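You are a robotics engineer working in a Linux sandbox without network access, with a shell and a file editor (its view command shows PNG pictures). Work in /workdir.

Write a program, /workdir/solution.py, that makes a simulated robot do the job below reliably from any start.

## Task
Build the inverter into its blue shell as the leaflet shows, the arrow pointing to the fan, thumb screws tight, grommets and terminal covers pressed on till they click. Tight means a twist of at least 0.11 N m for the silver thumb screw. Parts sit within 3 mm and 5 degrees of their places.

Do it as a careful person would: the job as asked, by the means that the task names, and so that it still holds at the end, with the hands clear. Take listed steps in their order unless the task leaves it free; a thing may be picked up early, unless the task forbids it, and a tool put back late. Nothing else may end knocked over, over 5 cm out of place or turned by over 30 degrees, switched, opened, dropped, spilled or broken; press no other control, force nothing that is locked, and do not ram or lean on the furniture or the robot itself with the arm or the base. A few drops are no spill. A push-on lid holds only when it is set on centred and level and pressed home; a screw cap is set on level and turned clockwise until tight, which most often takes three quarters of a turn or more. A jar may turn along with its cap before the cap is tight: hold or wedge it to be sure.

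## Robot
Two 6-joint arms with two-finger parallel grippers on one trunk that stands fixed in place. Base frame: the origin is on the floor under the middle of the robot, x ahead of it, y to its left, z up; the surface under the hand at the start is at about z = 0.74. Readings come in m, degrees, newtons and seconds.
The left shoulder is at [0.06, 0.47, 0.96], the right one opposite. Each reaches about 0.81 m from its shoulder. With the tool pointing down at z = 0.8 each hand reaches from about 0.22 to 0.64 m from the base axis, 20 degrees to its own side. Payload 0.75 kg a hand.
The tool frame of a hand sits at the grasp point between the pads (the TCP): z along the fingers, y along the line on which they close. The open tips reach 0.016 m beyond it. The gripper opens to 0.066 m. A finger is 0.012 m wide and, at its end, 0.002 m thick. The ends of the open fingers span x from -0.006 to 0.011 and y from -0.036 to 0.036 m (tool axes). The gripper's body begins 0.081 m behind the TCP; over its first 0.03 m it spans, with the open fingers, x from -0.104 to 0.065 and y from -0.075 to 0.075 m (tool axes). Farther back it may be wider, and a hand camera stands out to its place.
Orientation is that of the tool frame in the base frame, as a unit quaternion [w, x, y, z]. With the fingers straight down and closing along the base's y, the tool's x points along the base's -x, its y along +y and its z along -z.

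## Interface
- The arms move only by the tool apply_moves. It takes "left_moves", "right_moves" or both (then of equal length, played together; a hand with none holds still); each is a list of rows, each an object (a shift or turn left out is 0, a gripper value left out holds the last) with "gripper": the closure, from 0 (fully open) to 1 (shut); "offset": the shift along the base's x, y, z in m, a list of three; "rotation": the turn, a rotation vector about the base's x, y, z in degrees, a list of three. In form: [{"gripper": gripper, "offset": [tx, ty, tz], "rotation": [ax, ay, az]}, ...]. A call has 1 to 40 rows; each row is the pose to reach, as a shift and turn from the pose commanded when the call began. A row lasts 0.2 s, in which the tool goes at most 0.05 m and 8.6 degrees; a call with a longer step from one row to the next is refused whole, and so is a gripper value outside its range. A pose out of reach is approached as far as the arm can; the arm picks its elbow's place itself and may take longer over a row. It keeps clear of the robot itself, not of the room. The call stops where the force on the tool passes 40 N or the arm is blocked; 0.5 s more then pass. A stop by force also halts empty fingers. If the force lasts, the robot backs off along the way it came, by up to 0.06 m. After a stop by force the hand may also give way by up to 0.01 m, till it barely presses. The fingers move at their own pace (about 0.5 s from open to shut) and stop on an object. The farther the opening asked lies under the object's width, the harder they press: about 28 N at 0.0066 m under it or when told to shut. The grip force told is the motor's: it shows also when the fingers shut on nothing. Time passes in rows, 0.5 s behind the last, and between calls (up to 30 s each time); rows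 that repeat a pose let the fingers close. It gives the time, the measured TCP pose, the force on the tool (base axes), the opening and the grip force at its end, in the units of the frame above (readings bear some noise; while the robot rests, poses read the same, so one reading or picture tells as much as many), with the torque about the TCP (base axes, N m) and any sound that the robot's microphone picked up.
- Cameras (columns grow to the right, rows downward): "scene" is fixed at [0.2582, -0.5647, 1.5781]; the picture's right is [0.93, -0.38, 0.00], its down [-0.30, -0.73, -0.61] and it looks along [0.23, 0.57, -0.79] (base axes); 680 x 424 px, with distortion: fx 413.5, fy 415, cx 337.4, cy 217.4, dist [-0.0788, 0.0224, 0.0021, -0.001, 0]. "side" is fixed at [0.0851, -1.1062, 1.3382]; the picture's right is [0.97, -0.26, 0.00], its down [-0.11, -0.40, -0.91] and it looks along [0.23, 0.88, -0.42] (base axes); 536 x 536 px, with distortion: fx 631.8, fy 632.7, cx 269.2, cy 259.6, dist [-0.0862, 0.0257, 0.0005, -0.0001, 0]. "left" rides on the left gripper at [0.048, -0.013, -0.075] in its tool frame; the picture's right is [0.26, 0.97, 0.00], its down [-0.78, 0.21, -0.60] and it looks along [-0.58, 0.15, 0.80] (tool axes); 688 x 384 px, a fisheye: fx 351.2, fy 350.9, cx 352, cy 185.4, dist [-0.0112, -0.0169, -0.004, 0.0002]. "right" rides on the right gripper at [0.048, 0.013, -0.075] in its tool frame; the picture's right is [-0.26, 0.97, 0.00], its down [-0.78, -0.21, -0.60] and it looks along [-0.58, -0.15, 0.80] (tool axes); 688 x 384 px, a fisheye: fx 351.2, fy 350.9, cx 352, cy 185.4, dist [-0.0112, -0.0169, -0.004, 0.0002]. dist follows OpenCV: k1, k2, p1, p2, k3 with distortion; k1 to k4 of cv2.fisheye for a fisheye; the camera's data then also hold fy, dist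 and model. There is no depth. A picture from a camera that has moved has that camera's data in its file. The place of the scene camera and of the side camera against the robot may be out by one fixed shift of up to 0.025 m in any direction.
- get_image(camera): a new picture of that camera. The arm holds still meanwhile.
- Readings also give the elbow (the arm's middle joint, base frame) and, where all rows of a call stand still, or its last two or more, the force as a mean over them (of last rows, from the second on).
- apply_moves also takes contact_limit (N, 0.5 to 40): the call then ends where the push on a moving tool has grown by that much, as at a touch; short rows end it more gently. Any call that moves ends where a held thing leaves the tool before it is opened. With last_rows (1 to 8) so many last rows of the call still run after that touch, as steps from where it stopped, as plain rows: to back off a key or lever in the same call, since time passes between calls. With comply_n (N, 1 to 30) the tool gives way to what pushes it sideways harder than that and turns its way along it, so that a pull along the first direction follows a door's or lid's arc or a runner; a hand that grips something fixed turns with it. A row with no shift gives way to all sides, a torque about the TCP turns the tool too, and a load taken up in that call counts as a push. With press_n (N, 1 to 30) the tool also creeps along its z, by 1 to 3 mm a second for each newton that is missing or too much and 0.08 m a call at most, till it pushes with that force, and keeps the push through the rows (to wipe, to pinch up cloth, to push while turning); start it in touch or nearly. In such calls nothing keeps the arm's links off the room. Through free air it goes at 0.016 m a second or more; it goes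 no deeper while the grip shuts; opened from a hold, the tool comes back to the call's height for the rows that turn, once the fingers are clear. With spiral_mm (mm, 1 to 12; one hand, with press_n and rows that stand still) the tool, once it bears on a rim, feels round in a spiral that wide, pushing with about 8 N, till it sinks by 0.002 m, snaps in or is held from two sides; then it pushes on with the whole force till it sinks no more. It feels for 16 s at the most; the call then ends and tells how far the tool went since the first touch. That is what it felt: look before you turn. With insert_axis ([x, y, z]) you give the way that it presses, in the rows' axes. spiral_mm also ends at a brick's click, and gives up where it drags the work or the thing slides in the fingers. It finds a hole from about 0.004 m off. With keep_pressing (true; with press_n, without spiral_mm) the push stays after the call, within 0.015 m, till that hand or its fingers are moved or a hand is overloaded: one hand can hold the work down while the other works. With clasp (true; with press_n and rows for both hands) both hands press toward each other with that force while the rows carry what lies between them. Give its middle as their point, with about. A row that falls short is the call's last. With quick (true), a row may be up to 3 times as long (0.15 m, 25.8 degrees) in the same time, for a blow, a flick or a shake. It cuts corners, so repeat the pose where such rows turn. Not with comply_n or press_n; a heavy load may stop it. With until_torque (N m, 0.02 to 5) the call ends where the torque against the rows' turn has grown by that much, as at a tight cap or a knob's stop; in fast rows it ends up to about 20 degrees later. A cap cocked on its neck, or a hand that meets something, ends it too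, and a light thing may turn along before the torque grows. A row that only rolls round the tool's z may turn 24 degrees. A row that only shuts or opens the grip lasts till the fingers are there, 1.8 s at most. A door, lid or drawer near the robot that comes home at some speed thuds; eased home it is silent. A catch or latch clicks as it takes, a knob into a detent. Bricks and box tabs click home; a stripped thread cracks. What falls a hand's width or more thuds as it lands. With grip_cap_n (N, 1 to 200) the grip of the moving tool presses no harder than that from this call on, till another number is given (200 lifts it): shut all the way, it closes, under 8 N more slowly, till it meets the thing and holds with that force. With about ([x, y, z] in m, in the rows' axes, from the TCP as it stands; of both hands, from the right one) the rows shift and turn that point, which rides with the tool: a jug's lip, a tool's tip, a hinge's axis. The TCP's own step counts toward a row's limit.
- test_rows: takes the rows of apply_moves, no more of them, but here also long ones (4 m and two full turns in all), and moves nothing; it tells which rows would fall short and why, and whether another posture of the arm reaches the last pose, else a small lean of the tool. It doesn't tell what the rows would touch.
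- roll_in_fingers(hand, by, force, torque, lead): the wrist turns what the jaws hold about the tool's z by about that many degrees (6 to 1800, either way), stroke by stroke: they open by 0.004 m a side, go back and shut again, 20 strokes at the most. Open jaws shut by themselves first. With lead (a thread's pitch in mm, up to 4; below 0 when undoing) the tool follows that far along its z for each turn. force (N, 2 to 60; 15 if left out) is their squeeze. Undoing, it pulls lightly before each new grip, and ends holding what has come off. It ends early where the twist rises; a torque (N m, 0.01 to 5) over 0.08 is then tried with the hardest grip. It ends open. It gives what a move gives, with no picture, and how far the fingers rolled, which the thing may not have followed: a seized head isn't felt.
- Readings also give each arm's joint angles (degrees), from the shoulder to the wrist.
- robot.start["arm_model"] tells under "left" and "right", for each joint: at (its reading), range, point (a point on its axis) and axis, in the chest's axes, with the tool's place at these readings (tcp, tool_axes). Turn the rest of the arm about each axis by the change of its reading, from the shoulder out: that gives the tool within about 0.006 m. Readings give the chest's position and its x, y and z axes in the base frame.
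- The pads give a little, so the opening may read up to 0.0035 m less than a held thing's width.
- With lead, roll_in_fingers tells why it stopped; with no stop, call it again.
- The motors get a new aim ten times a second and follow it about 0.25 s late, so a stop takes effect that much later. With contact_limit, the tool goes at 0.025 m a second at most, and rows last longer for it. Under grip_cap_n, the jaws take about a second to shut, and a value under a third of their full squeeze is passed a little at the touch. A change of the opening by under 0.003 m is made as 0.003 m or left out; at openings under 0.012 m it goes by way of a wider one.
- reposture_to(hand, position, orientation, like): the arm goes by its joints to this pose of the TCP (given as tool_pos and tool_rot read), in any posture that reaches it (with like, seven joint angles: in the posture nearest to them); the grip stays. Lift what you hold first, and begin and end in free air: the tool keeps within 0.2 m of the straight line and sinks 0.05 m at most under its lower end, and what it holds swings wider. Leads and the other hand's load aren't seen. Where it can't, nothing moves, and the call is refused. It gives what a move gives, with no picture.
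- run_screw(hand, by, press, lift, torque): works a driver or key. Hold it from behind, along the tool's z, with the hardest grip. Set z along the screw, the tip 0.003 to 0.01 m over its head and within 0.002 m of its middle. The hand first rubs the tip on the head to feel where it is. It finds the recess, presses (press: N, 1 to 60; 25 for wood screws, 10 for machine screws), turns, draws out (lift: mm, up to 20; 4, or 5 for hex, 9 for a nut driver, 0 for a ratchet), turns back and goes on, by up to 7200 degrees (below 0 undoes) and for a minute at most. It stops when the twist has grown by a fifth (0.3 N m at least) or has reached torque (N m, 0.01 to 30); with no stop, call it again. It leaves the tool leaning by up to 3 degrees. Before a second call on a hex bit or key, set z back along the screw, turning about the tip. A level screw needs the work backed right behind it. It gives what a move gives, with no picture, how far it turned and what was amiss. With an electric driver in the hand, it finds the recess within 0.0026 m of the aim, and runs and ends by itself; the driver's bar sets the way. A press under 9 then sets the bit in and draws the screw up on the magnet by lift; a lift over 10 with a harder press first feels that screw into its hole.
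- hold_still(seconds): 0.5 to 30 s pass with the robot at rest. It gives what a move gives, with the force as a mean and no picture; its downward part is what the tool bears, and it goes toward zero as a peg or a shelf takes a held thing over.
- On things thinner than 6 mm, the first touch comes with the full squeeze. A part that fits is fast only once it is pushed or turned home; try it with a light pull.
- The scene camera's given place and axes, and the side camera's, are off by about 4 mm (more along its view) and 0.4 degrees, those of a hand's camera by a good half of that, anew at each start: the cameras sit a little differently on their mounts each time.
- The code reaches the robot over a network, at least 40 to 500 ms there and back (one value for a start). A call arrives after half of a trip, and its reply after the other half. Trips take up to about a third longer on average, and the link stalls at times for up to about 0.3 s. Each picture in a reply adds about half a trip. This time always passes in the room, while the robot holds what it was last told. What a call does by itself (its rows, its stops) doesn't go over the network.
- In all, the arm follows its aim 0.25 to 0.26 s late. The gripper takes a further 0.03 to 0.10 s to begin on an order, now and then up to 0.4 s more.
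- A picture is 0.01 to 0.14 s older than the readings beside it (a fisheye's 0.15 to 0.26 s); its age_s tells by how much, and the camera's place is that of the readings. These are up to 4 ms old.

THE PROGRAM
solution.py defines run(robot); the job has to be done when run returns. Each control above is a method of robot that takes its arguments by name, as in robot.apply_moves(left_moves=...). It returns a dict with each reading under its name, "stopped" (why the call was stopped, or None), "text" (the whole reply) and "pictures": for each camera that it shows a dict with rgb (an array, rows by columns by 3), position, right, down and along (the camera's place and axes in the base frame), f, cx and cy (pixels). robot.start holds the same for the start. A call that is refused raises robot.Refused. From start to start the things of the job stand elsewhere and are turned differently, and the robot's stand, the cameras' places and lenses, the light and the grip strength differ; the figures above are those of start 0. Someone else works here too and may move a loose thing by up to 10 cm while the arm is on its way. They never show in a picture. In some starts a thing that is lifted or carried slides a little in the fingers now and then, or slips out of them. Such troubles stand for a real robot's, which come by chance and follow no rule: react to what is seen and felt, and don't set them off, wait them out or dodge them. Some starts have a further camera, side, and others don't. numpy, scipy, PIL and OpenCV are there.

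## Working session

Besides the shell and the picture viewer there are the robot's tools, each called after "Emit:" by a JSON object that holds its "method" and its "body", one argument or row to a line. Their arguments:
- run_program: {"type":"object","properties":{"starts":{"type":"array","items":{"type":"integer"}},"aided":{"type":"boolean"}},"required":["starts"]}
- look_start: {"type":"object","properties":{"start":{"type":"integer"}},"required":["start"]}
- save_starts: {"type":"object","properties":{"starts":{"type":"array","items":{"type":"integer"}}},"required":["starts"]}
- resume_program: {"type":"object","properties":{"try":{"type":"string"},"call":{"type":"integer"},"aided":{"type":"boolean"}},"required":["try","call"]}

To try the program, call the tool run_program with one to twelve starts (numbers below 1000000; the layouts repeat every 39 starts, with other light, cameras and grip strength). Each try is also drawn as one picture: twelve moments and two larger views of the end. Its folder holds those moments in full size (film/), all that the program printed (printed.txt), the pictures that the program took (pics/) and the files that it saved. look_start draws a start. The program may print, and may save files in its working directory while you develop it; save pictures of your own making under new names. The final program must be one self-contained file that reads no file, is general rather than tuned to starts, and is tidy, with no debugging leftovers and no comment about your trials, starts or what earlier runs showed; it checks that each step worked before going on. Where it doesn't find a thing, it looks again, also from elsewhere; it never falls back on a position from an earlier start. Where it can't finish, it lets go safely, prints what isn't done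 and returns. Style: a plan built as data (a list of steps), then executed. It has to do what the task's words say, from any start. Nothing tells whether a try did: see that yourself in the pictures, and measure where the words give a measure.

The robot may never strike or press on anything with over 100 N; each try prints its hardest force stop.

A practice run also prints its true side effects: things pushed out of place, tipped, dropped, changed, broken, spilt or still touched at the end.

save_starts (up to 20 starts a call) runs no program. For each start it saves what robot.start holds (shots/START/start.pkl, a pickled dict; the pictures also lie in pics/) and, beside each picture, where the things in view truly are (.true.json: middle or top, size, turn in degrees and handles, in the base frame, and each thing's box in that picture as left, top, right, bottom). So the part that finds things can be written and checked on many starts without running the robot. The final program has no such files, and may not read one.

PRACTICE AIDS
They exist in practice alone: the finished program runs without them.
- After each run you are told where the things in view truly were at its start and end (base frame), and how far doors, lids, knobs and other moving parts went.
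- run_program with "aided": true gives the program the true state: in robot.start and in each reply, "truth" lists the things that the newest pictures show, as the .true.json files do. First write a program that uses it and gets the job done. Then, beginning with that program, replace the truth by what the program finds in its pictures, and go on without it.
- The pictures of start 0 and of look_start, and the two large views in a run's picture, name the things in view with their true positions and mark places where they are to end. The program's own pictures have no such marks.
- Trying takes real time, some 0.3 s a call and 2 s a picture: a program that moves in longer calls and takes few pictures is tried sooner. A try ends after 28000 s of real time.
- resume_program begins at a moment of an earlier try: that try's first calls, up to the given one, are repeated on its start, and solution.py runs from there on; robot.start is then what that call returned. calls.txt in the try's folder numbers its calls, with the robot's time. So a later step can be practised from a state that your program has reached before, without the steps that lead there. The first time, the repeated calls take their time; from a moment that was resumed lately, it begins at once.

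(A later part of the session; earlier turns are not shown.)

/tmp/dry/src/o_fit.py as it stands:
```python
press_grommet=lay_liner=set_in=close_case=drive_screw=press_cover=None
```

```bash
cd /workdir && cat src/o_fit.py src/p_plan.py src/q_run.py
```

```text
# ---------------------------------------------------------------- building parts in

LINER_LEAN = shift(y=-0.034) @ turn(X, 6) @ shift(y=0.034)  # leaves room for a finger between the liner and the wall
GRIP_PUSH, POKE_PUSH = 25, 60  # N, as asked for; a part slips in the fingers beyond the first
LID_HOLE = Face(2.6, 0, hole=True)
HEAD = shift(z=0.01) @ turn(X, 180)
STROKE, LAST_STROKE = 280, 100  # degrees
FIRM, TIGHT = 0.05, 0.125  # N m: the rise of the twist that ends a stroke, and what a screw must bear
PITCH = 0.5 * MM


def set_in(berth):
    berth.insert()
    berth.let_go()


def slide_in(berth):
    """There is little room for the fingers to open beside the board."""
    berth.insert()
    berth.let_go(berth.leg.grasp.width + 8)


def check_fit(berth):
    """A part that does not sit right counts as loose again."""
    berth.confirm()
    if not berth.home:
        berth.thing.seat = None
        raise Trouble("the %s does not sit right" % berth.thing.name)


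def review(cell, thing):
    """Check once more on a part that lies loose in its seat."""
    thing.loosen(thing.leeway([3, 3, 0], [0, 0, 4]))
    thing.berth.arm = cell.look_at(thing.middle, 0.17, thing).arm
    check_fit(thing.berth)


def lay_liner(berth):
    berth.lean = LINER_LEAN
    berth.approach()
    berth.enter(berth.entry.heights[0])
    berth.arm.glide(berth.goal(0), pace=0.003, free=False)
    berth.rub(1, 2)
    berth.let_go(5)


def check_liner(berth):
    berth.cell.look_at(berth.thing.middle, 0.2, berth.thing)
    berth.confirm()
    berth.thing.watched = False


def lid_offsets(cell):
    """How far the upper shell's holes lie off their posts at two opposite corners, in the case's axes."""
    case, offsets = cell.one(LOWER), []
    for a in (1, -1):
        for b in (a, -a, a):
            post = shift(a * 0.101, b * 0.0375, 0.0609)
            with suppress(Blind):
                view = cell.look_at((case.pose @ post)[:3, 3], 0.14, cell.one(UPPER))
                fit = fit_shape(view, LID_HOLE, case.pose @ post, doubt([2, 2, 0.01], 0.01), (10, 6, 4, 2, 2))
                if fit.cover > 0.7:
                    expected = apply(inv(fit.T), (case.pose @ post)[:3, 3]) * (1, 1, 0)
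                    bore = find_bore(view, fit.T, (case.pose @ post)[:3, 3])
                    offsets.append(-expected - 0.7 * (bore - expected) * (norm(bore - expected) < 1.5 * MM))
                    break
        else:
            raise Trouble("the upper shell's holes are not to be seen")
    return np.array(offsets)


def true_lid(berth):
    """Shift the upper shell until its holes are over the posts. From here on, both shells are measured as one."""
    cell, lid, case = berth.cell, berth.thing, berth.cell.one(LOWER)
    check_fit(berth)
    for allowed in (1.2, 1.4, 1.7, 2.1):
        offsets = lid_offsets(cell)
        off, worst = np.r_[offsets.mean(axis=0), 0, 0, (offsets[0] - offsets[1])[1] / 0.202], np.linalg.norm(offsets, axis=1).max()
        lid.put(case, untwist(off) @ berth.place, doubt([0.3, 0.3, 0.2], [0.3, 0.1, 0.15]))
        if worst < allowed * MM:
            break
        if worst > 3.3 * MM or allowed == 2.1:
            lid.seat = None
            raise Trouble("the upper shell's holes are off the posts")
        arm, grasp = berth.arm, berth.leg.grasp
        close_in(cell, berth.leg._replace(pick=lid.pose))
        try:
            lid.T = untwist(off) @ berth.place
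            arm.settle(case.pose @ shift(z=0.001) @ berth.place, grasped(berth.leg), (0.3, 0.3, 1.0, 1.5, 0.4, 0.2), tries=12)
            arm.relax()
        finally:
            arm.grip(grasp.opening)
            arm.draw_back(0.035)
            lid.put(case, berth.place, lid.play())
    lid.put(case, lid.T, doubt(0, 0))
    case.shape = joined([case, lid])
    for thing in cell.riders(cell.one(BOARD)) + [lid]:
        thing.watched = False


# ---- push fits

@contextmanager
def steadied(berth, T, gap):
    """Have the other hand hold the case if a push from the tool pose T would slide it. Yields how to brace it."""
    cell, helper, case = berth.cell, berth.arm.partner, berth.cell.one(LOWER)
    if not berth.entry.level:
        yield lambda force: None
        return
    if (grasp := steadying(cell, berth.arm, T, gap)[1]) is None:
        raise NoWay("the %s hand cannot hold the case" % helper.side)
    close_in(cell, Leg(case, helper, grasp, case.pose, None, None))
    try:
        hold = helper.lead(helper.q, 0)
        yield lambda force: helper.play([hold + helper.yielding(0.8 * force * berth.axis - min(force, 10) * Z, PINCH)] * 2)
    finally:
        helper.relax()
        helper.grip(grasp.opening)
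        helper.draw_back(0.04)


def press(berth, home, point, most, brace, highest=np.inf):
    """Push a point of the tool towards where it is in the pose `home`, harder and harder, until the part clicks.

    Tells whether it got below the height `highest`; if a light push does not do that, no harder one is tried.
    A part that gets far beyond its place has missed it.
    """
    arm, axis, lowest = berth.arm, berth.axis, -0.011

    def height():
        return axis @ (apply(arm.tool.pose, point) - apply(home, point))

    def push(force, rows):
        aim = arm.lead(arm.reach(pose(height() * axis) @ home), 0) + arm.yielding(-force * axis, point)
        arm.play(aim + arm.tremor(pose(point), 0.5 * MM, rows))

    with suppress(Stopped):
        for force in (8, *range(15, most + 1, 5)):
            brace(force)
            push(force, 4)
            astray = height() < lowest or force > 8 and height() > highest
            if arm.clicked or arm.partner.clicked or astray or norm(arm.force) > 35:
                break
        for share in (0.5, 0):
            push(share * force, 0)
            brace(share * force)
    berth.clicked = arm.clicked or arm.partner.clicked
    return berth.clicked or lowest < height() < highest


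def push_on(berth):
    """Line a part up, and push it on as far as the grip can."""
    berth.approach()
    if not berth.entry.level:
        berth.touch_down()
    berth.arm.clicked = berth.arm.partner.clicked = False
    with steadied(berth, berth.goal(0), berth.opening) as brace:
        for _ in range(2):
            berth.work_in()
            if press(berth, berth.goal(0), berth.lead[:3, 3], GRIP_PUSH, brace, berth.entry.depth + 0.0025):
                berth.release()
                break
            berth.back_out()
        else:
            raise Trouble("the %s does not go in" % berth.thing.name)
    berth.arm.draw_back(0.035)


def poke(berth):
    """Press on a part's end with the shut fingertips."""
    cell, thing = berth.cell, berth.thing
    places, ways = thing.kind.alike(berth.place), thing.kind.pokes
    costs = reach_costs(cell, ways, berth.host.pose @ places)
    costs[:, 1 - cell.arms.index(berth.arm)] += np.inf if berth.entry.level else 1
    vetted = set()
    while (best := np.unravel_index(costs.argmin(), costs.shape)) not in vetted:
        vetted.add(best)
        at, way = berth.host.pose @ places[best[0]], ways[best[2]]
        costs[best] += crowding(way, at, cell.scenery([thing]), 0.02 * berth.axis)
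        if berth.entry.level and np.isfinite(costs[best]):
            costs[best] += steadying(cell, berth.arm, at @ way.T, 0)[0] / 2
    k, side, way = best
    arm, home = cell.arms[side], places[k] @ ways[way].T
    spot = inv(ways[way].T) @ shift(z=thing.kind.shape.high[2])

    def goal(short):
        return pose((berth.off[2] + short) * berth.axis) @ berth.host.pose @ home

    berth.arm, arm.busy = arm, True
    cell.travel(arm, goal(0.012) @ shift(z=-0.02), 0)
    with steadied(berth, goal(0), 0) as brace:
        cell.observe(arm, thing)
        arm.glide(goal(0.006), pace=0.012)
        cell.observe(arm, thing)
        arm.settle(goal(0) @ spot, spot, (1, 1, 1.2, 3, 3, 9), SHORT, tries=5)
        arm.advance(spot, SHORT + MM)
        press(berth, berth.host.pose @ home, spot[:3, 3], POKE_PUSH, brace)
        arm.glide(pose(0.015 * berth.axis) @ arm.tool.pose, pace=0.006, free=False)
    thing.loosen(doubt([0, 0, 4], 0))
    arm.spoilt += [] if berth.clicked else [goal(0)]
    arm.unload()
    arm.draw_back(0.03)
    arm.grip(30)


def press_home(berth):
    """A part is home once it has clicked, or if three of the hardest pushes have left it in its place."""
    for _ in range(3):
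        if not berth.clicked:
            berth.confirm()
            poke(berth)
    if berth.clicked:
        berth.thing.put(berth.host, berth.place, doubt(0.3, [1, 1, 0]))
        berth.cell.observe(berth.arm)
    else:
        berth.confirm()
        if not berth.home:
            raise Trouble("the %s has not clicked" % berth.thing.name)


# ---- screws

def wind(arm, angle):
    """Turn what the fingers hold clockwise, pressing down lightly. Tells whether it grew firm on the way."""
    start = arm.lead(arm.q, 0) + arm.yielding(-2 * Z, PINCH)
    arm.play([start])
    with suppress(Stopped):
        arm.play([start + arm.clockwise * angle] * 3, until_torque=FIRM)
    arm.relax()
    return not arm.aim_known


def bears_twist(arm):
    """Have the wrist try what the fingers hold with the full twist. Tells whether it stood that.

    That leaves the fingers wide open, perhaps with one behind a fin, so the hand rises before they close.
    """
    arm.read(arm.robot.roll_in_fingers(hand=arm.side, by=120, force=30, torque=TIGHT, lead=PITCH / MM))
    stood = "rose to the torque" in arm.reply["text"]
    arm.lose_aim()
    arm.draw_back(0.025)
    return stood


def take_head(berth, angle):
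    """Wind the open hand back for a stroke, centre it on the screw and shut it. Returns how far it may turn."""
    arm = berth.arm
    arm.regain_aim()
    arm.play([np.r_[arm.aim[:5], -arm.chain.sense * angle / 2]] * 2)
    berth.cell.observe(arm)
    if gap_between(arm.tool.pose, twirl(berth, arm.tool.pose))[0] > 0.008:
        arm.glide(twirl(berth, arm.tool.pose) @ shift(z=-0.002), pace=0.006)
    arm.settle(twirl(berth, arm.tool.pose) @ HEAD, HEAD, (0.7, 0.8, 0.8, 1.2, 1.2, 10), tries=6)
    arm.grip(0)
    if not holds(arm, TWIRL):
        raise Trouble("the fingers did not shut on the thumb screw")
    return angle / 2 - arm.chain.sense * arm.q[5]


def twirl(berth, like):
    """The tool's pose on the head of a screw in its post, turned about the vertical like another pose."""
    return pose(berth.thing.pose[:3, 3]) @ turn(Z, heading(like[:3, 0])) @ TWIRL.T


def stand_screw(berth):
    """Put a screw into its post, down to the thread."""
    berth.approach()
    berth.touch_down()
    berth.work_in()
    berth.let_go()


def tighten(berth):
    """Turn a screw, stroke by stroke, until it feels firm and then bears the full twist."""
    cell, screw, firm = berth.cell, berth.thing, False
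    poses = spins(pose(screw.pose[:3, 3]), 6) @ TWIRL.T @ shift(z=-0.035)
    costs = np.array([np.minimum(effort(arm, poses), NEVER) + np.isnan(arm.joints_for_all(poses)[:, 0]) for arm in cell.arms])
    side, k = np.unravel_index(costs.argmin(), costs.shape)
    arm = berth.arm = cell.arms[side]
    over = arm.reach(poses[k])
    cell.travel(arm, arm.pose_at(np.r_[over[:5], -arm.chain.sense * STROKE / 2]), TWIRL.opening)
    for short in (0.014, 0.002):
        view = cell.observe(arm, screw)
        if screw not in view.fits and berth.find_hole(view) is not None:
            screw.lose()
            raise Trouble("the thumb screw is not in its hole")
        arm.glide(twirl(berth, arm.tool.pose) @ shift(z=-short), pace=0.006)
    try:
        for _ in range(18):
            angle = take_head(berth, LAST_STROKE if firm else STROKE)
            if firm and bears_twist(arm):
                return
            firm = not firm and wind(arm, angle)
            arm.grip(TWIRL.opening)
            screw.T = screw.T @ shift(z=-np.clip(berth.off[2], 0, PITCH * angle / 360))
            screw.loosen(doubt([0.25, 0.25, 0.15], 0))
    finally:
        arm.grip(TWIRL.opening)
        arm.draw_back(0.035)
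    raise Trouble("the thumb screw does not get tight")


# ---------------------------------------------------------------- the job

@dataclass(eq=False)
class Step:
    """Fill each of the `seats` (poses in the lower shell's frame) with a part of a kind.

    `put` gets the held part into its seat; `secure` makes it fast and checks it.
    `host` is the part that it fits to; `slants` limits the grasp's tilt; it `hides` a part that may have strayed meanwhile;
    `finish` is a grasp that has to be within reach in the seat afterwards. Just before the step, the case may be `light` enough
    to be lifted; `unsteady` is the cost of moving it then, for what lies loose on it.
    """
    text: str
    kind: Kind
    seats: list
    entry: Entry
    put: callable
    secure: callable
    host: Kind = LOWER
    slants: tuple = (-90, 90)
    hides: Kind = None
    finish: Grasp = None
    light: bool = False
    unsteady: float = 0

    @cached_property
    def fitting(self):
        """For each seat: the part's poses in it and the grasps that have room there, with the cost of their crowding."""
        ways = {id(seat): [(at, k, crowding(grasp, roomy(self.kind, at), built_before(self.kind), self.kind.rise * at[:3, 2]))
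                           for at in self.kind.alike(seat)[:self.kind.sides:1 + self.kind.small] for k, grasp in enumerate(self.kind.grasps)
                           if self.slants[0] <= slant(grasp) <= self.slants[1] and (at @ grasp.T)[2, 2] < -0.35] for seat in self.seats}
        return {key: [way for way in found if np.isfinite(way[2])] for key, found in ways.items()}


BOARD_SEAT = shift(z=0.0068)
FAN_SEAT, OUTLET_SEAT = shift(-0.1124, 0, 0.003) @ turn(Z, -90), shift(0.1124, 0, 0.003) @ turn(Z, 90)
END_ENTRY = Entry((0.0266,), 0.04, np.eye(4), (0.35, 0.7, 1.2, 1.5, 0.6, 0.8))
SCREW_ENTRY = Entry((0.0087,), 0.02, shift(z=-0.0175), (0.3, 0.3, 1.2, 1.5, 1.5, 9), ((1, 0.8), (1.5, 1.1), (2, 1.5)),
                    hole=Face(2.6, -7.6, hole=True), depth=0.004, give=0)
COVER_ENTRY = Entry((0.0155,), 0.025, shift(z=-0.0095), (0.4, 0.4, 1.2, 1.5, 1.5, 9), depth=0.008, level=True)
PLAN = [
    Step("press the grommets into the flanges", GROMMET, [shift(a * 0.07, b * 0.061, 0.0128) for a, b in CORNERS],
         Entry((0.0084,), 0.03, shift(z=-0.0127), (0.5, 0.5, 1.2, 2, 2, 9), depth=0.005), push_on, press_home,
         slants=(-30, 30), light=True),
    Step("lay the liner in the lower shell", LINER, [shift(z=0.003)],
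         Entry((0.008,), 0.06, np.eye(4), (0.6, 0.8, 1.2, 1.5, 1, 0.8)), lay_liner, check_liner, light=True),
    Step("set the circuit board on the liner", BOARD, [BOARD_SEAT],
         Entry((0.023, 0.003), 0.045, np.eye(4), (0.5, 0.7, 1.2, 1, 0.6, 0.5)), set_in, check_fit, light=True),
    Step("lay the thermal pad on the heat sink", PAD, [BOARD_SEAT @ shift(-0.022, 0.0298, 0.049)],
         Entry((0.0,), 0.03, np.eye(4), (0.7, 0.6, 1.2, 2, 1.5, 1.2)), set_in, check_fit, host=BOARD),
    Step("slide the fan end in at the arrow's head", FAN, [FAN_SEAT], END_ENTRY, slide_in, check_fit, unsteady=20),
    Step("slide the outlet end in", OUTLET, [OUTLET_SEAT], END_ENTRY, slide_in, check_fit, unsteady=20),
    Step("put the upper shell on", UPPER, [UPPER_SEAT],
         Entry((0.029, 0), 0.03, np.eye(4), (0.45, 0.35, 1.2, 1, 0.5, 0.25)), set_in, true_lid, hides=PAD, unsteady=20),
    Step("screw the thumb screws tight", SCREW, [UPPER_SEAT @ shift(a * 0.101, b * 0.0375, 0.0385) for a, b in CORNERS],
         SCREW_ENTRY, stand_screw, tighten, slants=(0, 55), finish=TWIRL, unsteady=15),
] + [
    Step("press the %s on" % kind.name, kind, [FAN_SEAT @ shift(x, -0.0185, 0.042) @ turn(X, 90)], COVER_ENTRY, push_on, press_home,
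         host=FAN) for kind, x in ((RED_COVER, 0.0271), (BLACK_COVER, -0.0271))
]


def put_back(cell, arm):
    """Put down the part that a hand holds at the easiest site, or else where it was taken from."""
    leg, thing = arm.leg, arm.load
    relay = Relay(cell, [thing], resting_sites(cell, [thing], at_once=True), grasps=[leg.grasp._replace(T=inv(thing.T))])
    origin = Site(leg.pick, 0, cell.bench, RACK_ENTRY, thing.rest or thing.kind.rests[0])
    for way in itertools.chain(relay.outlets(arm), [leg._replace(site=origin, place=leg.pick)]):
        with suppress(Trouble):
            put_down(cell, anchored(way))
        if arm.load is None:
            return
    arm.drop()


def clear_away(cell):
    """Get both hands empty and out of the way, as far as that can be done."""
    for arm in cell.arms:
        with suppress(Trouble, cell.robot.Refused):
            if arm.load:
                put_back(cell, arm)
        with suppress(Trouble, cell.robot.Refused):
            arm.busy = arm.load is not None
            cell.park(arm)


def find_lost(cell, step, sought):
    """Look for all that is lost; for what the step can do without, only once."""
    for thing in cell.things:
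        needed = thing.kind in (step.kind, LOWER)
        if thing.lost and thing.kind not in HOLDERS and (needed or thing not in sought) and not seek(cell, thing):
            sought.append(thing)
            if needed:
                raise Trouble("the %s is nowhere to be seen" % thing.name)


def carry_out(cell, stances, steps):
    """Do the first of the steps. After a trouble the hands are cleared and the rest of the step is planned anew."""
    step, case, berth, troubles, sought = steps[0], cell.one(LOWER), None, 0, []
    while berth or free_seats(cell, step):
        if step.hides and loose(cell, step.hides):
            carry_out(cell, stances, [other for other in PLAN if other.kind is step.hides] + steps)
        try:
            if troubles and not case.lost:
                with suppress(Trouble):
                    locate_case(cell)
            find_lost(cell, step, sought)
            if not (berth and berth.seated()):
                if not (step.hides and cell.one(step.kind).parent is case):
                    stand_case(cell, stances, steps)
                    for thing in cell.all(step.hides):
                        review(cell, thing)
                berth = Berth(cell, fetch(cell, step))
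                step.put(berth)
            step.secure(berth)
            berth = None
        except (Trouble, cell.robot.Refused) as trouble:
            troubles += 1
            if troubles > 8 + 2 * len(step.seats):
                raise
            print("Trying again to %s: %s." % (step.text, trouble))
            if isinstance(trouble, NoWay):
                stances.barred.append((step, case.pose))
            elif cell.attempt:
                cell.attempt[0].spoilt.append(cell.attempt[1])
            clear_away(cell)
            cell.attempt = None
    for arm in cell.arms:
        arm.spoilt.clear()


def run(robot):
    cell, steps = Cell(robot), list(PLAN)
    try:
        calibrate(cell)
        survey(cell)
        stances = Stances(cell)
        while steps:
            carry_out(cell, stances, steps)
            print("Done:", steps.pop(0).text)
    except (Trouble, robot.Refused) as trouble:
        print("Giving up: %s." % trouble)
    clear_away(cell)
    for step in steps:
        print("Not done:", step.text)
```

```bash
cd /workdir && cat src/h_arm.py && cat exp/hook.py
```

```text
# ---------------------------------------------------------------- driving an arm

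STIFFNESS = np.array([2.4, 4.6, 4.0, 0.7, 2.3, 0.15])  # N m for each degree
JUMP = np.array([0.18, 0.2, 0.3, 0.25, 0.45, 0.35])  # degrees by which each joint slips as it breaks free
CHANCE = np.random.default_rng(0)


class Arm:
    """One arm. `q` is where its joints are read, `aim` where they were told to go, `tool` where the fingers truly are."""

    def __init__(self, robot, side, belief):
        self.robot, self.side, self.chain = robot, side, Chain(side)
        self.joints = Joints(belief, self.chain, np.delete(robot.start[side + "_joint angles"], 2))
        self.tool = Frame(belief, self.joints, np.eye(4), doubt(0.8, 0.3))
        self.clicked = self.busy = False
        self.read(robot.start)
        mount = inv(self.chain.forward(self.q)) @ View(robot.start["pictures"][side]).T
        self.camera = Frame(belief, self.tool, mount, doubt([2.5, 2.5, 4.0], 0.25))
        self.aim, self.aim_known = self.q.copy(), False
        self.bias, self.drag = np.zeros(6), np.zeros(6)
        self.load = self.leg = self.partner = self.view = None
        self.greys, self.spoilt, self.clockwise = [], [], self.chain.sense * np.eye(6)[5]

    @property
    def q(self):
        return self.joints.q

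    def read(self, reply):
        self.reply = reply
        self.clicked |= any(line.startswith("heard") and ("snap" in line or "click" in line) for line in reply["text"].splitlines())
        self.gap = reply[self.side + "_finger_gap"] / MM
        self.force, self.moment = (np.array(reply[self.side + key]) for key in ("_contact_force", "_moment"))
        w, x, y, z = reply[self.side + "_tool_rot"]
        self.note(pose(reply[self.side + "_tool_pos"], Rotation.from_quat([x, y, z, w]).as_matrix()),
                  np.delete(reply[self.side + "_joint angles"], 2))

    def note(self, T, q):
        """Take in the tool's pose as read. What the offsets leave unexplained fades as the posture changes."""
        for _ in range(2):
            J = self.chain.jacobian(q) / np.array([1e-4] * 3 + [1e-3] * 3)[:, None]
            now = self.chain.forward(q)
            miss = np.r_[(T - now)[:3, 3] / 1e-4, now[:3, :3] @ twist(inv(now) @ T)[3:] / 1e-3]
            q = q + np.linalg.solve(J.T @ J + np.eye(6) / 0.1 ** 2, J.T @ miss)
        moved = norm((q - self.q) * (1, 1, 1, 0.5, 0.5, 0.3))
        kept = np.exp(-moved / 40)
        self.tool.T = untwist(kept * twist(self.tool.T))
        self.tool.loosen((1 - kept ** 2) * doubt(0.9, 0.35) + min(1.0, moved) * doubt(0.12, 0.05), kept)
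        self.joints.q = q

    def joints_for_all(self, poses):
        """The readings at which the fingers truly have each of these poses; NaN where they cannot."""
        return self.chain.inverse(poses @ inv(self.tool.T)) - self.joints.offset

    def joints_for(self, T):
        q = self.joints_for_all(T)
        return None if np.isnan(q[0]) else q

    def reach(self, T):
        q = self.joints_for(T)
        if q is None:
            raise Trouble("a place is out of the %s arm's reach" % self.side)
        return q

    def pose_at(self, q):
        return self.chain.forward(q + self.joints.offset) @ self.tool.T

    # ---- moving

    def lead(self, q, strain):
        """The aim that holds joints at q against weight, with a share of each one's friction (-1 to 1) taken up."""
        sag, friction = lag(self.chain, q)
        return q - sag - self.bias + (friction + self.drag) * strain

    def aims_for(self, path):
        """The aims that take the joints along a path, and leave them at its end with no strain."""
        aims, q, strain = [], self.q, np.zeros(6)
        for goal in path:
            strain, q = np.clip(strain + (goal - q) / 0.1, -1, 1), goal
            aims.append(self.lead(goal, strain))
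        return aims + [aims[-1], self.lead(q, 0)]

    def rows_for(self, aims):
        first, rows = self.chain.forward(self.aim), []
        for T in map(self.chain.forward, aims):
            rows.append({"offset": (T - first)[:3, 3].tolist(), "rotation": np.degrees(twist(T @ inv(first))[3:]).tolist()})
        return rows

    def play(self, aims, gap=None, **options):
        """Send joint aims as rows, splitting those that are too long. The fingers close at once, and open only on arrival."""
        steps = []
        for a, b in zip([self.aim] + list(aims), aims):
            metres, degrees = gap_between(self.chain.forward(a), self.chain.forward(b))
            rolling = self.aim_known and not (a - b)[:5].any()
            rows = abs(a - b)[5] / 22.0 if rolling else max(metres / 0.046, degrees / 8.0, abs(a - b)[5] / 12.0)
            steps += list(np.linspace(a, b, 2 + int(rows))[1:])
        while steps:
            now, steps = steps[:40], steps[40:]
            rows = self.rows_for(now)
            if gap is not None and (gap < self.gap or not steps):
                for row in rows if gap < self.gap else rows[-5:]:
                    row["gripper"] = float(np.clip(1 - gap / FINGER_TRAVEL, 0, 1))
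            self.read(self.robot.apply_moves(**{self.side + "_moves": rows}, **options))
            self.aim = np.array(now[-1])
            hitch = self.reply["stopped"] or "hand out of reach" in self.reply["text"] and "kept back by the robot's own limits"
            if hitch:
                for arm in (self, self.partner) if self.reply["stopped"] else (self,):
                    arm.read(self.reply)
                    arm.lose_aim()
                if self.load and "left the tool" in hitch:
                    self.drop()
                raise Stopped("the %s hand was %s" % (self.side, hitch))

    def lose_aim(self):
        """The robot has set the aim by itself; it can only be guessed until the next absolute order."""
        self.aim, self.aim_known = self.lead(self.q, 0), False

    def regain_aim(self):
        """An absolute order is refused while the hands are very close; then this one first backs off towards its shoulder."""
        if not self.aim_known:
            try:
                self.swing_to(self.q)
            except self.robot.Refused:
                away = 0.03 * (unit((self.chain.shoulder - self.tool.pose[:3, 3]) * (1, 1, 0)) + Z)
                self.read(self.robot.apply_moves(**{self.side + "_moves": [{"offset": (k * away).tolist()} for k in (1, 2, 2)]}))
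                self.swing_to(self.q)

    def relax(self):
        """Stay here, and press on nothing."""
        self.play([self.lead(self.q, 0)] * 2)

    def unload(self):
        self.load, self.busy, self.bias, self.drag = None, False, np.zeros(6), np.zeros(6)

    def drop(self):
        """Give the load up for lost."""
        self.load.lose()
        self.unload()
        self.grip(self.leg.grasp.opening)

    @property
    def touches(self):
        """Whether something bears the hand up. Of the force's parts, only the vertical one is told well enough."""
        return self.force[2] > 7

    def steer(self, path, gap=None, free=True):
        """Take the joints along a path. In free air, what they fall short by is allowed for from then on."""
        start = self.q
        self.play(self.aims_for(path), gap)
        miss, late = self.q - path[-1], path[-1] - ([start] + list(path))[len(path) // 2]
        if free and np.abs(miss).max() > 4:
            self.aim_known, self.bias = False, np.zeros(6)
            raise Stopped("the %s hand has not got where it was sent" % self.side)
        if free and not self.touches:
            sure = (np.abs(late) > 0.3) & (late * (path[-1] - start) > 0)
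            self.bias += np.where(sure, np.where(np.abs(miss) > 0.4, 0.8, 0.35) * miss, 0)

    def line(self, goal, pace=0.025):
        """Joints along the straight line to a pose, slowing towards its end."""
        start = self.tool.pose
        metres, degrees = gap_between(start, goal)
        whole = left = max(metres, degrees * 4 * MM, 0.1 * MM)
        path = []
        while left > 0:
            left = max(0.0, left - np.clip(0.45 * left, 0.8 * MM, pace))
            path.append(self.reach(blend(start, goal, 1 - left / whole)))
        return path

    def glide(self, goal, gap=None, pace=0.025, free=True):
        self.steer(self.line(goal, pace), gap, free)

    def draw_back(self, distance):
        self.glide(self.tool.pose @ shift(z=-distance), pace=0.012, free=False)

    def leverage(self, spot):
        """The twist of a frame on the tool for each degree of each joint, and the degrees that take it a metre along its z.

        One joint alone keeps it truest. A second one joins in only where the first would lead it too far aside.
        """
        J = adjoint(inv(self.tool.T @ spot)) @ self.joints.slope()[:, self.joints.slot]
        way = np.eye(6)[max((0, 1, 2, 4), key=lambda j: abs(unit(J[:3, j])[2]))]
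        if abs(unit(J[:3] @ way)[2]) < 0.8:
            pairs = (J[:3] * np.isin(range(6), pair) for pair in itertools.combinations(range(5), 2))
            way = max((np.linalg.solve(A.T @ A + MM ** 2 * np.eye(6), A[2]) for A in pairs), key=J[2].dot)
        return J, way / (J[2] @ way)

    def nudge(self, step):
        """Move joints by a little, and learn from how far they got."""
        goal, way = self.q + step, np.sign(step)
        count = int(np.clip(np.abs(step).max() / 0.25, 1, 5))
        self.play([self.lead(q, way) for q in np.linspace(self.q, goal, count + 1)[1:]] + [self.lead(goal, way), self.lead(goal, 0)])
        miss = np.clip(self.q - goal, -1, 1) * np.abs(way) * (not self.touches)
        self.bias += 0.35 * miss
        self.drag = np.clip(self.drag - 0.25 * miss * way, -0.15, 0.8)

    def settle(self, goal, spot, slack, short=0.0, tries=10):
        """Bring a frame on the tool to `short` above its goal, on the arc by which `advance` goes there.

        `slack` is the miss that will do, in mm and degrees. Joints slip by jumps, so this takes some tries.
        Returns the miss that is left, in units of the slack.
        """
        scale = np.r_[np.array(slack[:3]) * MM, np.radians(slack[3:])]
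        for k in range(tries + 1):
            J, way = self.leverage(spot)
            slide = np.eye(6) - np.outer(J @ way * (1, 1, 0, 1, 1, 1), np.eye(6)[2]) * (short > 0)
            miss = (slide @ twist(inv(self.tool.pose @ spot) @ goal) + (0, 0, short, 0, 0, 0)) / scale
            if np.abs(miss).max() < 1 + 0.1 * k or k == tries or self.touches:
                return np.abs(miss).max()
            J = slide @ J / scale[:, None]
            moving = CHANCE.random((3000, 6)) < 0.5
            A = J * moving[:, None]
            steps = np.linalg.solve(A.transpose(0, 2, 1) @ A + 0.3 * np.eye(6), (miss @ A)[..., None])[..., 0]
            steps += moving * CHANCE.normal(size=steps.shape) * JUMP * CHANCE.random((len(steps), 1))
            steps[np.abs(steps) < 0.7 * JUMP] = 0
            cost = ((miss - steps @ J.T) ** 2).sum(axis=1) + (steps != 0) @ (0.2 * JUMP * np.linalg.norm(J, axis=0)) ** 2
            self.nudge(steps[np.argmin(cost + 0.3 * (steps ** 2).sum(axis=1) + 1e3 * ~steps.any(axis=1))])

    def advance(self, spot, distance):
        """Move a frame on the tool a little way down its z."""
        self.play(self.aims_for(np.linspace(self.q, self.q - self.leverage(spot)[1] * distance, 4)[1:]))

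    def swing_to(self, q):
        """Go to joints through free air by an absolute order, after which the aim is known."""
        aim = self.lead(q, np.clip((q - self.q) / 0.5, -1, 1))
        T = self.chain.forward(aim)
        x, y, z, w = Rotation.from_matrix(T[:3, :3]).as_quat()
        self.read(self.robot.reposture_to(hand=self.side, position=T[:3, 3].tolist(), orientation=[w, x, y, z],
                                          like=np.insert(aim, 2, 0).tolist()))
        self.aim, self.aim_known = aim, True

    def grip(self, gap, **options):
        """Open or shut the fingers to a gap in mm."""
        self.play([self.aim] * 2, gap, **options)

    def yielding(self, force, point):
        """By how many degrees the aims must lead the joints for a force (base axes) at a point of the tool (tool axes)."""
        J = np.degrees(self.chain.jacobian(self.q + self.joints.offset))
        return J.T @ np.r_[force, np.cross(self.tool.pose[:3, :3] @ point, force)] / STIFFNESS

    def tremor(self, spot, reach, rows):
        """Changes of the aims that shake a frame on the tool by `reach`, and end in a rest.

        Only the pitch is stiff enough to keep a part sliding; meanwhile the rolls sweep it sideways.
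        """
        lever, beats = np.linalg.norm(self.leverage(spot)[0][:3], axis=0), 2 * np.pi * (np.arange(rows) + 0.5)
        waves = np.c_[np.zeros((rows, 3)), np.sin(beats / rows) * (min(reach / lever[3], 1.5) + 0.3),
                      np.sign(np.sin(beats / 4)) * (reach / lever[4] + 0.5), np.sin(beats / 8)]
        return np.pad(waves, ((1, 2), (0, 0)))

    def rub(self, goal, spot, force, reach):
        """Press a frame on the tool down its z and rub it about, so that it slips in where it has caught."""
        q, down = self.reach(goal), -(goal @ spot)[:3, 2]
        strain = np.clip((self.reach(pose(0.01 * down) @ goal) - q) / 0.4, -1, 1) * (1, 1, 1, 0, 0, 0)
        self.play(self.lead(q, strain) + self.yielding(force * down, spot[:3, 3]) + self.tremor(spot, reach, 16))

    # ---- seeing

    def take(self, picture):
        """A picture of this hand's camera, placed as well as is known, with the fingers masked."""
        view = self.view = View(picture, self.greys)
        view.arm, view.reply, view.q, view.fingers = self, self.reply, self.q, fingers(round(self.gap * 2) / 2)
        view.frame, view.T = self.camera, self.camera.pose
        width, height = view.size
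        rays = view.rays(np.stack(np.meshgrid(np.arange(1, width, 3), np.arange(1, height, 3)), -1))
        own = self.camera.T
        hidden = (view.fingers.cast(own[:3, 3], rays @ own[:3, :3].T)[1] >= 0) | (rays[:, 2] < 0.5)
        hidden = cv2.resize(hidden.reshape((height + 1) // 3, -1).astype(np.uint8), (width, height), interpolation=cv2.INTER_NEAREST)
        view.clear = 1 - cv2.dilate(hidden, np.ones((5, 5), np.uint8))
        return view

    def picture(self):
        return self.robot.get_image(camera=self.side)["pictures"][self.side]

    def sight_fingers(self, picture):
        """Find how the camera sits on the hand from the open fingers in its picture. Tells whether they were seen."""
        view = View(picture)
        view.frame = self.camera
        return measure(view, self.tool, fingers(round(self.gap * 2) / 2), floor=doubt(0.1, 0.1), least=0.3)[1]
import pickle,time as _time,traceback,glob,sys
np.set_printoptions(linewidth=200,precision=1,suppress=True)
SIX=np.array([1e3,1e3,1e3,57.3,57.3,57.3])
NOTE=['']; COUNT=[0]; LOG=open('log.txt','w'); CALLS={'n':0,'t':0,'truth':[]}; KEEP=True; CELL=[None]
def say(*a): print(*a,file=LOG); LOG.flush()
def note(*a): NOTE[0]=' '.join(str(x) for x in a); say(f'== t={CALLS["t"]:.0f} c={CALLS["n"]} cpu={_time.process_time():.0f}',NOTE[0])
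def short(t): return {'lower shell':'low','upper shell':'up','circuit board':'board','thermal pad':'pad','fan end':'fan','outlet end':'out','grommet':'gro','thumb screw':'scr','red cover':'red','black cover':'blk'}.get(t.name,t.name)+(str(CELL[0].all(t.kind).index(t)) if t.kind.count>1 else '')
def true_near(t):
    key=t.name.split()[-1] if t.kind in(BOARD,PAD,SCREW,RED_COVER,BLACK_COVER) else t.name.split()[0]
    c=[x for x in CALLS['truth'] if key in x['name']]
    if not c: return ''
    x=min(c,key=lambda x:norm(np.array(x['centre'])-t.middle)); return f"true{(np.array(x['centre'])*1e3).round()} y{x['yaw']} t{x['tilt']}"
def true_off(t):
    key=t.name.split()[-1] if t.kind in(BOARD,PAD,SCREW,RED_COVER,BLACK_COVER) else t.name.split()[0]
    c=[x for x in CALLS['truth'] if key in x['name']]; L=[x for x in CALLS['truth'] if 'lower' in x['name']]
    if not c or not L or t.seat is None: return true_near(t)
    x=min(c,key=lambda x:norm(np.array(x['centre'])-t.middle)); L=L[0]
    d=apply(turn(Z,-L['yaw']),np.subtract(x['centre'],L['centre']))+LOWER.shape.middle-apply(t.seat,t.shape.middle)
    return f"TRUEOFF{d*1e3} y{(x['yaw']-L['yaw']+45)%90-45:.0f} t{x['tilt']}"
def where(t): return f'{short(t)}{(t.middle*1e3).round()} y{heading(t.pose[:3,0]):.0f} t{angle_between(t.pose[:3,2],Z):.0f}' if not t.lost else short(t)+' lost'
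class Spy:
    def __init__(s,robot): s.r=robot; s.start=robot.start; s.Refused=robot.Refused
    def __getattr__(s,name):
        def call(**k):
            try: r=getattr(s.r,name)(**k)
            except s.Refused as e: say('   !! REFUSED',name,e); CALLS['n']+=1; raise
            CALLS['n']+=1; CALLS['t']=r.get('time',CALLS['t'])
            if CALLS['t']>LIMIT: raise SystemError('time limit')
            if name=='get_image': CALLS['truth']=r.get('truth',[])
            extra=[l for l in r['text'].split('\n') if l and not l.startswith(('time','left_','right_','left joints','right joints','chest','stops so far','truth'))]
            if extra and name!='get_image': say('   !!',r.get('time'),' | '.join(extra)[:300])
            return r
        return call
def _overlay(view,items,scale=1.5):
    im=cv2.resize((255*(view.rgb[:,:,::-1]/255.)**.75).astype(np.uint8),None,fx=scale,fy=scale,interpolation=cv2.INTER_CUBIC)
    for shape,T,col in items:
        Tc=inv(view.T)@T; P=apply(Tc,shape.samples[shape.outline(inv(Tc)[:3,3]),:3]); uv=((view.pixels(P[P[:,2]>.01])+.5)*scale).astype(int)
        uv=uv[(uv>=0).all(1)&(uv<im.shape[1::-1]).all(1)]; im[uv[:,1],uv[:,0]]=col
    return im
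def around(owner,name):
    def deco(f):
        old=getattr(owner,name) if owner else globals()[name]
        new=lambda *a,**k: f(old,*a,**k)
        setattr(owner,name,new) if owner else globals().__setitem__(name,new)
    return deco
@around(Cell,'observe')
def _(old,self,arm,*a,**k):
    before={t:t.pose for t in self.things}; tool=arm.tool.pose
    v=old(self,arm,*a,**k); COUNT[0]+=1; v.n=COUNT[0]
    def mv(t): return norm((apply(inv(arm.tool.pose)@t.pose,t.shape.middle)-apply(inv(tool)@before[t],t.shape.middle)))*1e3
    say(f' o{COUNT[0]} {arm.side[0]} '+' '.join(f'{short(t)}:{f.cover:.2f}/{mv(t):.1f}' for t,f in v.fits.items())+' | '+' '.join(f'{short(t)}:{f.cover:.2f}({f.seen})' for t,f in v.missed.items() if f.seen>12))
    pickle.dump(dict(T=v.T,M=arm.camera.T,gap=arm.gap,side=arm.side,things=[(t.name,t.pose) for t in self.things],fits=[self.things.index(t) for t in v.fits],missed=[self.things.index(t) for t in v.missed],note=NOTE[0],time=CALLS['t'],tool=arm.tool.pose,load=arm.load and self.things.index(arm.load),pic=CALLS['pic'],greys=arm.greys,truth=CALLS['truth'],bounds=[([o.corners*1e3 for o in sh.solids],T) for sh,T in self.bounds]),open(f'o{COUNT[0]:03d}.pkl','wb'))
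    return v
@around(Arm,'take')
def _(old,self,picture): CALLS['pic']=dict(picture,rgb=cv2.imencode('.png',picture['rgb'],[16,1])[1]); return old(self,picture)
N=[0]; NUD=open('nudges.txt','w'); STE=open('steers.txt','w')
@around(Arm,'settle')
def _(old,self,goal,spot,*a,**k):
    N[0]=0; r=old(self,goal,spot,*a,**k); say(f' s n={N[0]} left={r:.2f}',-twist(inv(self.tool.pose@spot)@goal)*SIX); return r
@around(Arm,'nudge')
def _(old,self,step):
    q=self.q; old(self,step); N[0]+=1; NUD.write(' '.join(f'{x:.3f}' for x in np.r_[N[0],step,self.q-q,self.bias,self.drag])+'\n'); NUD.flush()
@around(Arm,'steer')
def _(old,self,path,gap=None,free=True):
    q=self.q; b=self.bias.copy(); d=self.drag.copy(); old(self,path,gap,free); late=path[-1]-([q]+list(path))[len(path)//2]
    if free: STE.write(self.side+' '+(short(self.load) if self.load else '-')+' '+' '.join(f'{x:.3f}' for x in np.r_[path[-1],late,self.q-path[-1],b,d])+'\n'); STE.flush()
def _trouble(self,*a):
    Exception.__init__(self,*a); say('   TROUBLE',a,'@',' < '.join(f.name for f in traceback.extract_stack()[-2:-14:-1] if f.name not in('_','<lambda>')))
Trouble.__init__=_trouble
@around(None,'search')
def _(old,views,kind,*a):
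    r=old(views,kind,*a); say('  search',kind.name,' '.join(f'{m.score:.2f}/{m.gain*1e6:.0f}@{m.T[0,3]:.3f},{m.T[1,3]:.3f}' for m in r)); return r
@around(None,'inspect')
def _(old,cell,thing,kind,spot,level):
    note('inspect',thing.name,spot*1e3,level); old(cell,thing,kind,spot,level); say('  ->',where(thing),true_near(thing))
@around(None,'oriented')
def _(old,views,thing,T):
    say('  match',thing.name,round(sys._getframe(2).f_locals['found'].score,2)); return old(views,thing,T)
@around(None,'locate_case')
def _(old,cell):
    c=cell.one(LOWER); w=where(c); old(cell); say('  located',w,'->',where(c),true_near(c))
@around(Cell,'measure_in')
def _(old,self,view,things,*a):
    old(self,view,things,*a)
    if sys._getframe(2).f_code.co_name=='inspect': say('  fit',[round(f.cover,2) for f in view.fits.values()],[round(f.cover,2) for f in view.missed.values()])
@around(None,'close_in')
def _(old,cell,leg):
    a=leg.arm; note('take',where(leg.thing),a.side,'tilt',slant(leg.grasp),'w',leg.grasp.width,'q',a.joints_for(leg.pick@leg.grasp.T)); old(cell,leg)
    say('  shut',f'{a.gap:.1f}',twist(inv(leg.thing.pose@leg.grasp.T@TIPS)@a.tool.pose@TIPS)*SIX,where(leg.thing),true_near(leg.thing))
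@around(None,'lift')
def _(old,cell,leg):
    old(cell,leg); say('  inhand',f'{leg.arm.gap:.1f}',twist(leg.grasp.T@leg.thing.T)*SIX)
@around(Berth,'approach')
def _(old,self):
    note('bring',short(self.thing),'to','seat' if self.site.seat is not None else 'bench' if self.host is self.cell.bench else 'strip',(self.host.pose@self.place)[:3,3]*1e3,'q',self.arm.joints_for(self.goal(0))); old(self)
def _state(b,tag): say(f'  {tag}',b.off*SIX,'F',b.arm.force,f'gap {b.arm.gap:.1f}')
@around(Berth,'aim')
def _(old,self):
    p=self.place; old(self); t=self.thing
    say('  aim',twist(inv(p)@self.place)[:2]*1e3,'inhand',twist(self.arm.leg.grasp.T@t.T)*SIX,where(t),true_near(t))
@around(Berth,'enter')
def _(old,self,h): old(self,h); _state(self,f'entered {h}')
@around(Berth,'sink')
def _(old,self,h): r=old(self,h); _state(self,f'sunk {r}'); return r
@around(None,'press')
def _(old,b,home,point,most,*a):
    arm=b.arm; play=arm.play; row=[]
    def spy(*a,**k):
        try: play(*a,**k)
        finally: row.append(f'{arm.force@b.axis:.0f}/{norm(arm.force):.0f}:{1e3*b.axis@(apply(arm.tool.pose,point)-apply(home,point)):.1f}')
    arm.play=spy
    try: return old(b,home,point,most,*a)
    finally: del arm.play; say('  press',most,' '.join(row),b.clicked)
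@around(None,'poke')
def _(old,b): note('poke',short(b.thing)); old(b)
@around(Berth,'seen')
def _(old,self):
    r=old(self); say('  result',short(self.thing),r,self.off*SIX,true_off(self.thing)); return r
@around(None,'wind')
def _(old,arm,angle,*a):
    q5=arm.q[5]; T0=arm.tool.pose; r=old(arm,angle,*a); say(f'  wind {angle:.0f}',r,f'got {abs(arm.q[5]-q5):.0f} gap {arm.gap:.1f} moved',(arm.tool.pose-T0)[:3,3]*1e3); return r
@around(None,'bears_twist')
def _(old,arm): r=old(arm); say('  bears',r); return r
@around(None,'review')
def _(old,cell,thing):
    if thing.berth: note('review',short(thing)); old(cell,thing)
@around(None,'retilt')
def _(old,cell,leg): note('retilt',slant(leg.opener),'->',slant(leg.grasp)); old(cell,leg)
@around(None,'put_back')
def _(old,cell,arm): note('put back',short(arm.load),twist(arm.leg.grasp.T@arm.load.T)*SIX); old(cell,arm)
@around(None,'take_head')
def _(old,b,angle): r=old(b,angle); say('  head',b.off[:3]*1e3,true_off(b.thing)); return r
@around(Berth,'rub')
def _(old,self,*a): h=self.off[2]*1e3; old(self,*a); _state(self,f'rub {a[0]} from {h:.1f}')
@around(None,'slide')
def _(old,cell,move):
    note('slide to',move.leg.place[:2,3],round(heading(move.leg.place[:3,0])),len(move.sweep)); old(cell,move); say('  slid',where(move.leg.thing),true_near(move.leg.thing))
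@around(None,'seek')
def _(old,cell,thing): note('seek',short(thing)); r=old(cell,thing); say('  sought',where(thing),true_near(thing)); return r
# ---- checkpoints
def _names():
    K=[k for k in globals().values() if isinstance(k,Kind)]; return {k.name:k for k in K},[s for st in PLAN for s in st.seats]
def checkpoint(cell):
    K,seats=_names(); F=cell.belief.frames
    if any(a.load for a in cell.arms): return
    d=dict(P=cell.belief.P,bounds=[([o.corners*1e3 for o in sh.solids],T,sh.spacing*1e3) for sh,T in cell.bounds],count=COUNT[0],skip=MINE,n=CALLS['n'],time=CALLS['t'],
      frames=[(f.T,F.index(f.parent) if f.parent else None) for f in F],
      things=[(t.name,next((i for i,r in enumerate([*t.kind.rests,*t.kind.fallen]) if r is t.rest),None),next((i for i,s in enumerate(seats) if s is t.seat),None),t.watched,t.haunts) for t in cell.things],
      arms=[(a.joints.offset,a.q,a.aim,a.aim_known,a.bias,a.drag,a.greys) for a in cell.arms])
    pickle.dump(d,open(f'ck{CALLS["n"]:04d}.pkl','wb')); say('CHECKPOINT',CALLS['n'],CALLS['t'])
def restore(cell,d):
    K,seats=_names()
    for name,r,s,w,ls in d['things']:
        t=cell.add(K[name]); t.rest=None if r is None else [*t.kind.rests,*t.kind.fallen][r]; t.seat=None if s is None else seats[s]; t.watched=w; t.haunts=ls
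    F=cell.belief.frames
    for f,(T,p) in zip(F,d['frames']): f.T=T; f.parent=None if p is None else F[p]
    for a,x in zip(cell.arms,d['arms']): a.joints.offset,a.joints.q,a.aim,a.aim_known,a.bias,a.drag,a.greys=x
    up=cell.one(UPPER)
    if up.seat is not None: up.T=up.seat@shift(x=twist(inv(up.seat)@up.T)[0]); up.watched=False; cell.one(LOWER).shape=joined([cell.one(LOWER),up])
    cell.belief.P=d['P']; cell.bounds=[(Shape([Solid(o,'any') for o in sh],sp),T) for sh,T,sp in d['bounds']]; COUNT[0]=d['count']; CALLS['n']=d['n']
@around(None,'stand_case')
def _(old,cell,*a): checkpoint(cell); note('plan'); old(cell,*a)
@around(None,'fetch')
def _(old,cell,step): checkpoint(cell); return old(cell,step)
RESUME=[None]
@around(None,'calibrate')
def _(old,cell):
    CELL[0]=cell
    if not RESUME[0]: old(cell)
@around(None,'survey')
def _(old,cell):
    if RESUME[0]: return restore(cell,RESUME[0])
    old(cell); note('surveyed',' '.join(where(t) for t in cell.things))
SKIP=eval(open('/workdir/exp/skip.txt').read())
@around(None,'carry_out')
def _(old,cell,stances,steps):
    name=steps[0].kind.name
    if name in MINE: return
    if name+'/2' in MINE: steps[0].seats=steps[0].seats[1:3]; steps[0].__dict__.pop('fitting',None)
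    TROUBLES[0]=0
    try: old(cell,stances,steps)
    except (Trouble,Enough,cell.robot.Refused) as e: print('FAILED',name,e); say('FAILED',name,e); TROUBLES[0]=-9; clear_away(cell)
    say('STEP',name,f'{CALLS["t"]:.0f}')
class Enough(Exception): pass
TROUBLES=[0]
@around(None,'clear_away')
def _(old,cell):
    TROUBLES[0]+=1
    if TROUBLES[0]>5 and sys._getframe(2).f_code.co_name=='carry_out': raise Enough('enough')
    old(cell)
_print=print
def print(*a,**k):
    if k or not str(a[0]).startswith(('Done','Trying')): _print(*a,**k)
MINE=[]; LIMIT=4600
@around(None,'run')
def _(old,robot):
    if robot.start['time']>0:
        for f in sorted(glob.glob('/workdir/runs/*/ck*.pkl'))[::-1]:
            d=pickle.load(open(f,'rb'))
            if all(np.abs(np.delete(robot.start[s+'_joint angles'],2)-x[1]).max()<.6 for s,x in zip(('left','right'),d['arms'])) and abs(d['time']-robot.start['time'])<3: RESUME[0]=d; say('resumed',f); break
        else: print('no checkpoint',robot.start['time']); return
        robot.start['pictures']=pickle.load(open('/workdir/shots/0/start.pkl','rb'))['pictures']
    else:
        for s,names in SKIP.items():
            if norm(np.subtract(pickle.load(open(f'/workdir/shots/{s}/start.pkl','rb'))['left_tool_pos'],robot.start['left_tool_pos']))<1e-3: MINE.extend(names)
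    if RESUME[0]: MINE.extend(RESUME[0].get('skip',[]))
    try:
        old(Spy(robot)); CALLS['truth']=robot.get_image(camera='scene').get('truth',[])
        for t in CELL[0].things:
            if t.seat is not None: say('FINAL',short(t),true_off(t))
    except Exception: say(traceback.format_exc()); print(traceback.format_exc()[-300:])
    import resource; note('end rss',resource.getrusage(0).ru_maxrss//1024)
@around(None,'find_bore')
def _(old,view,hole,expected):
    r=old(view,hole,expected); e=apply(inv(hole),view.T[:3,3]); say('  bore',r[:2]*1e3,'expected',apply(inv(hole),expected)[:2]*1e3,f'a{angle_between(e,Z):.0f} d{norm(e)*1e3:.0f}'); return r
@around(Berth,'touch_down')
def _(old,self):
    T=self.thing.T; old(self); say('  touch',twist(inv(T)@self.thing.T)[:3]*1e3,where(self.thing),true_near(self.thing))
```

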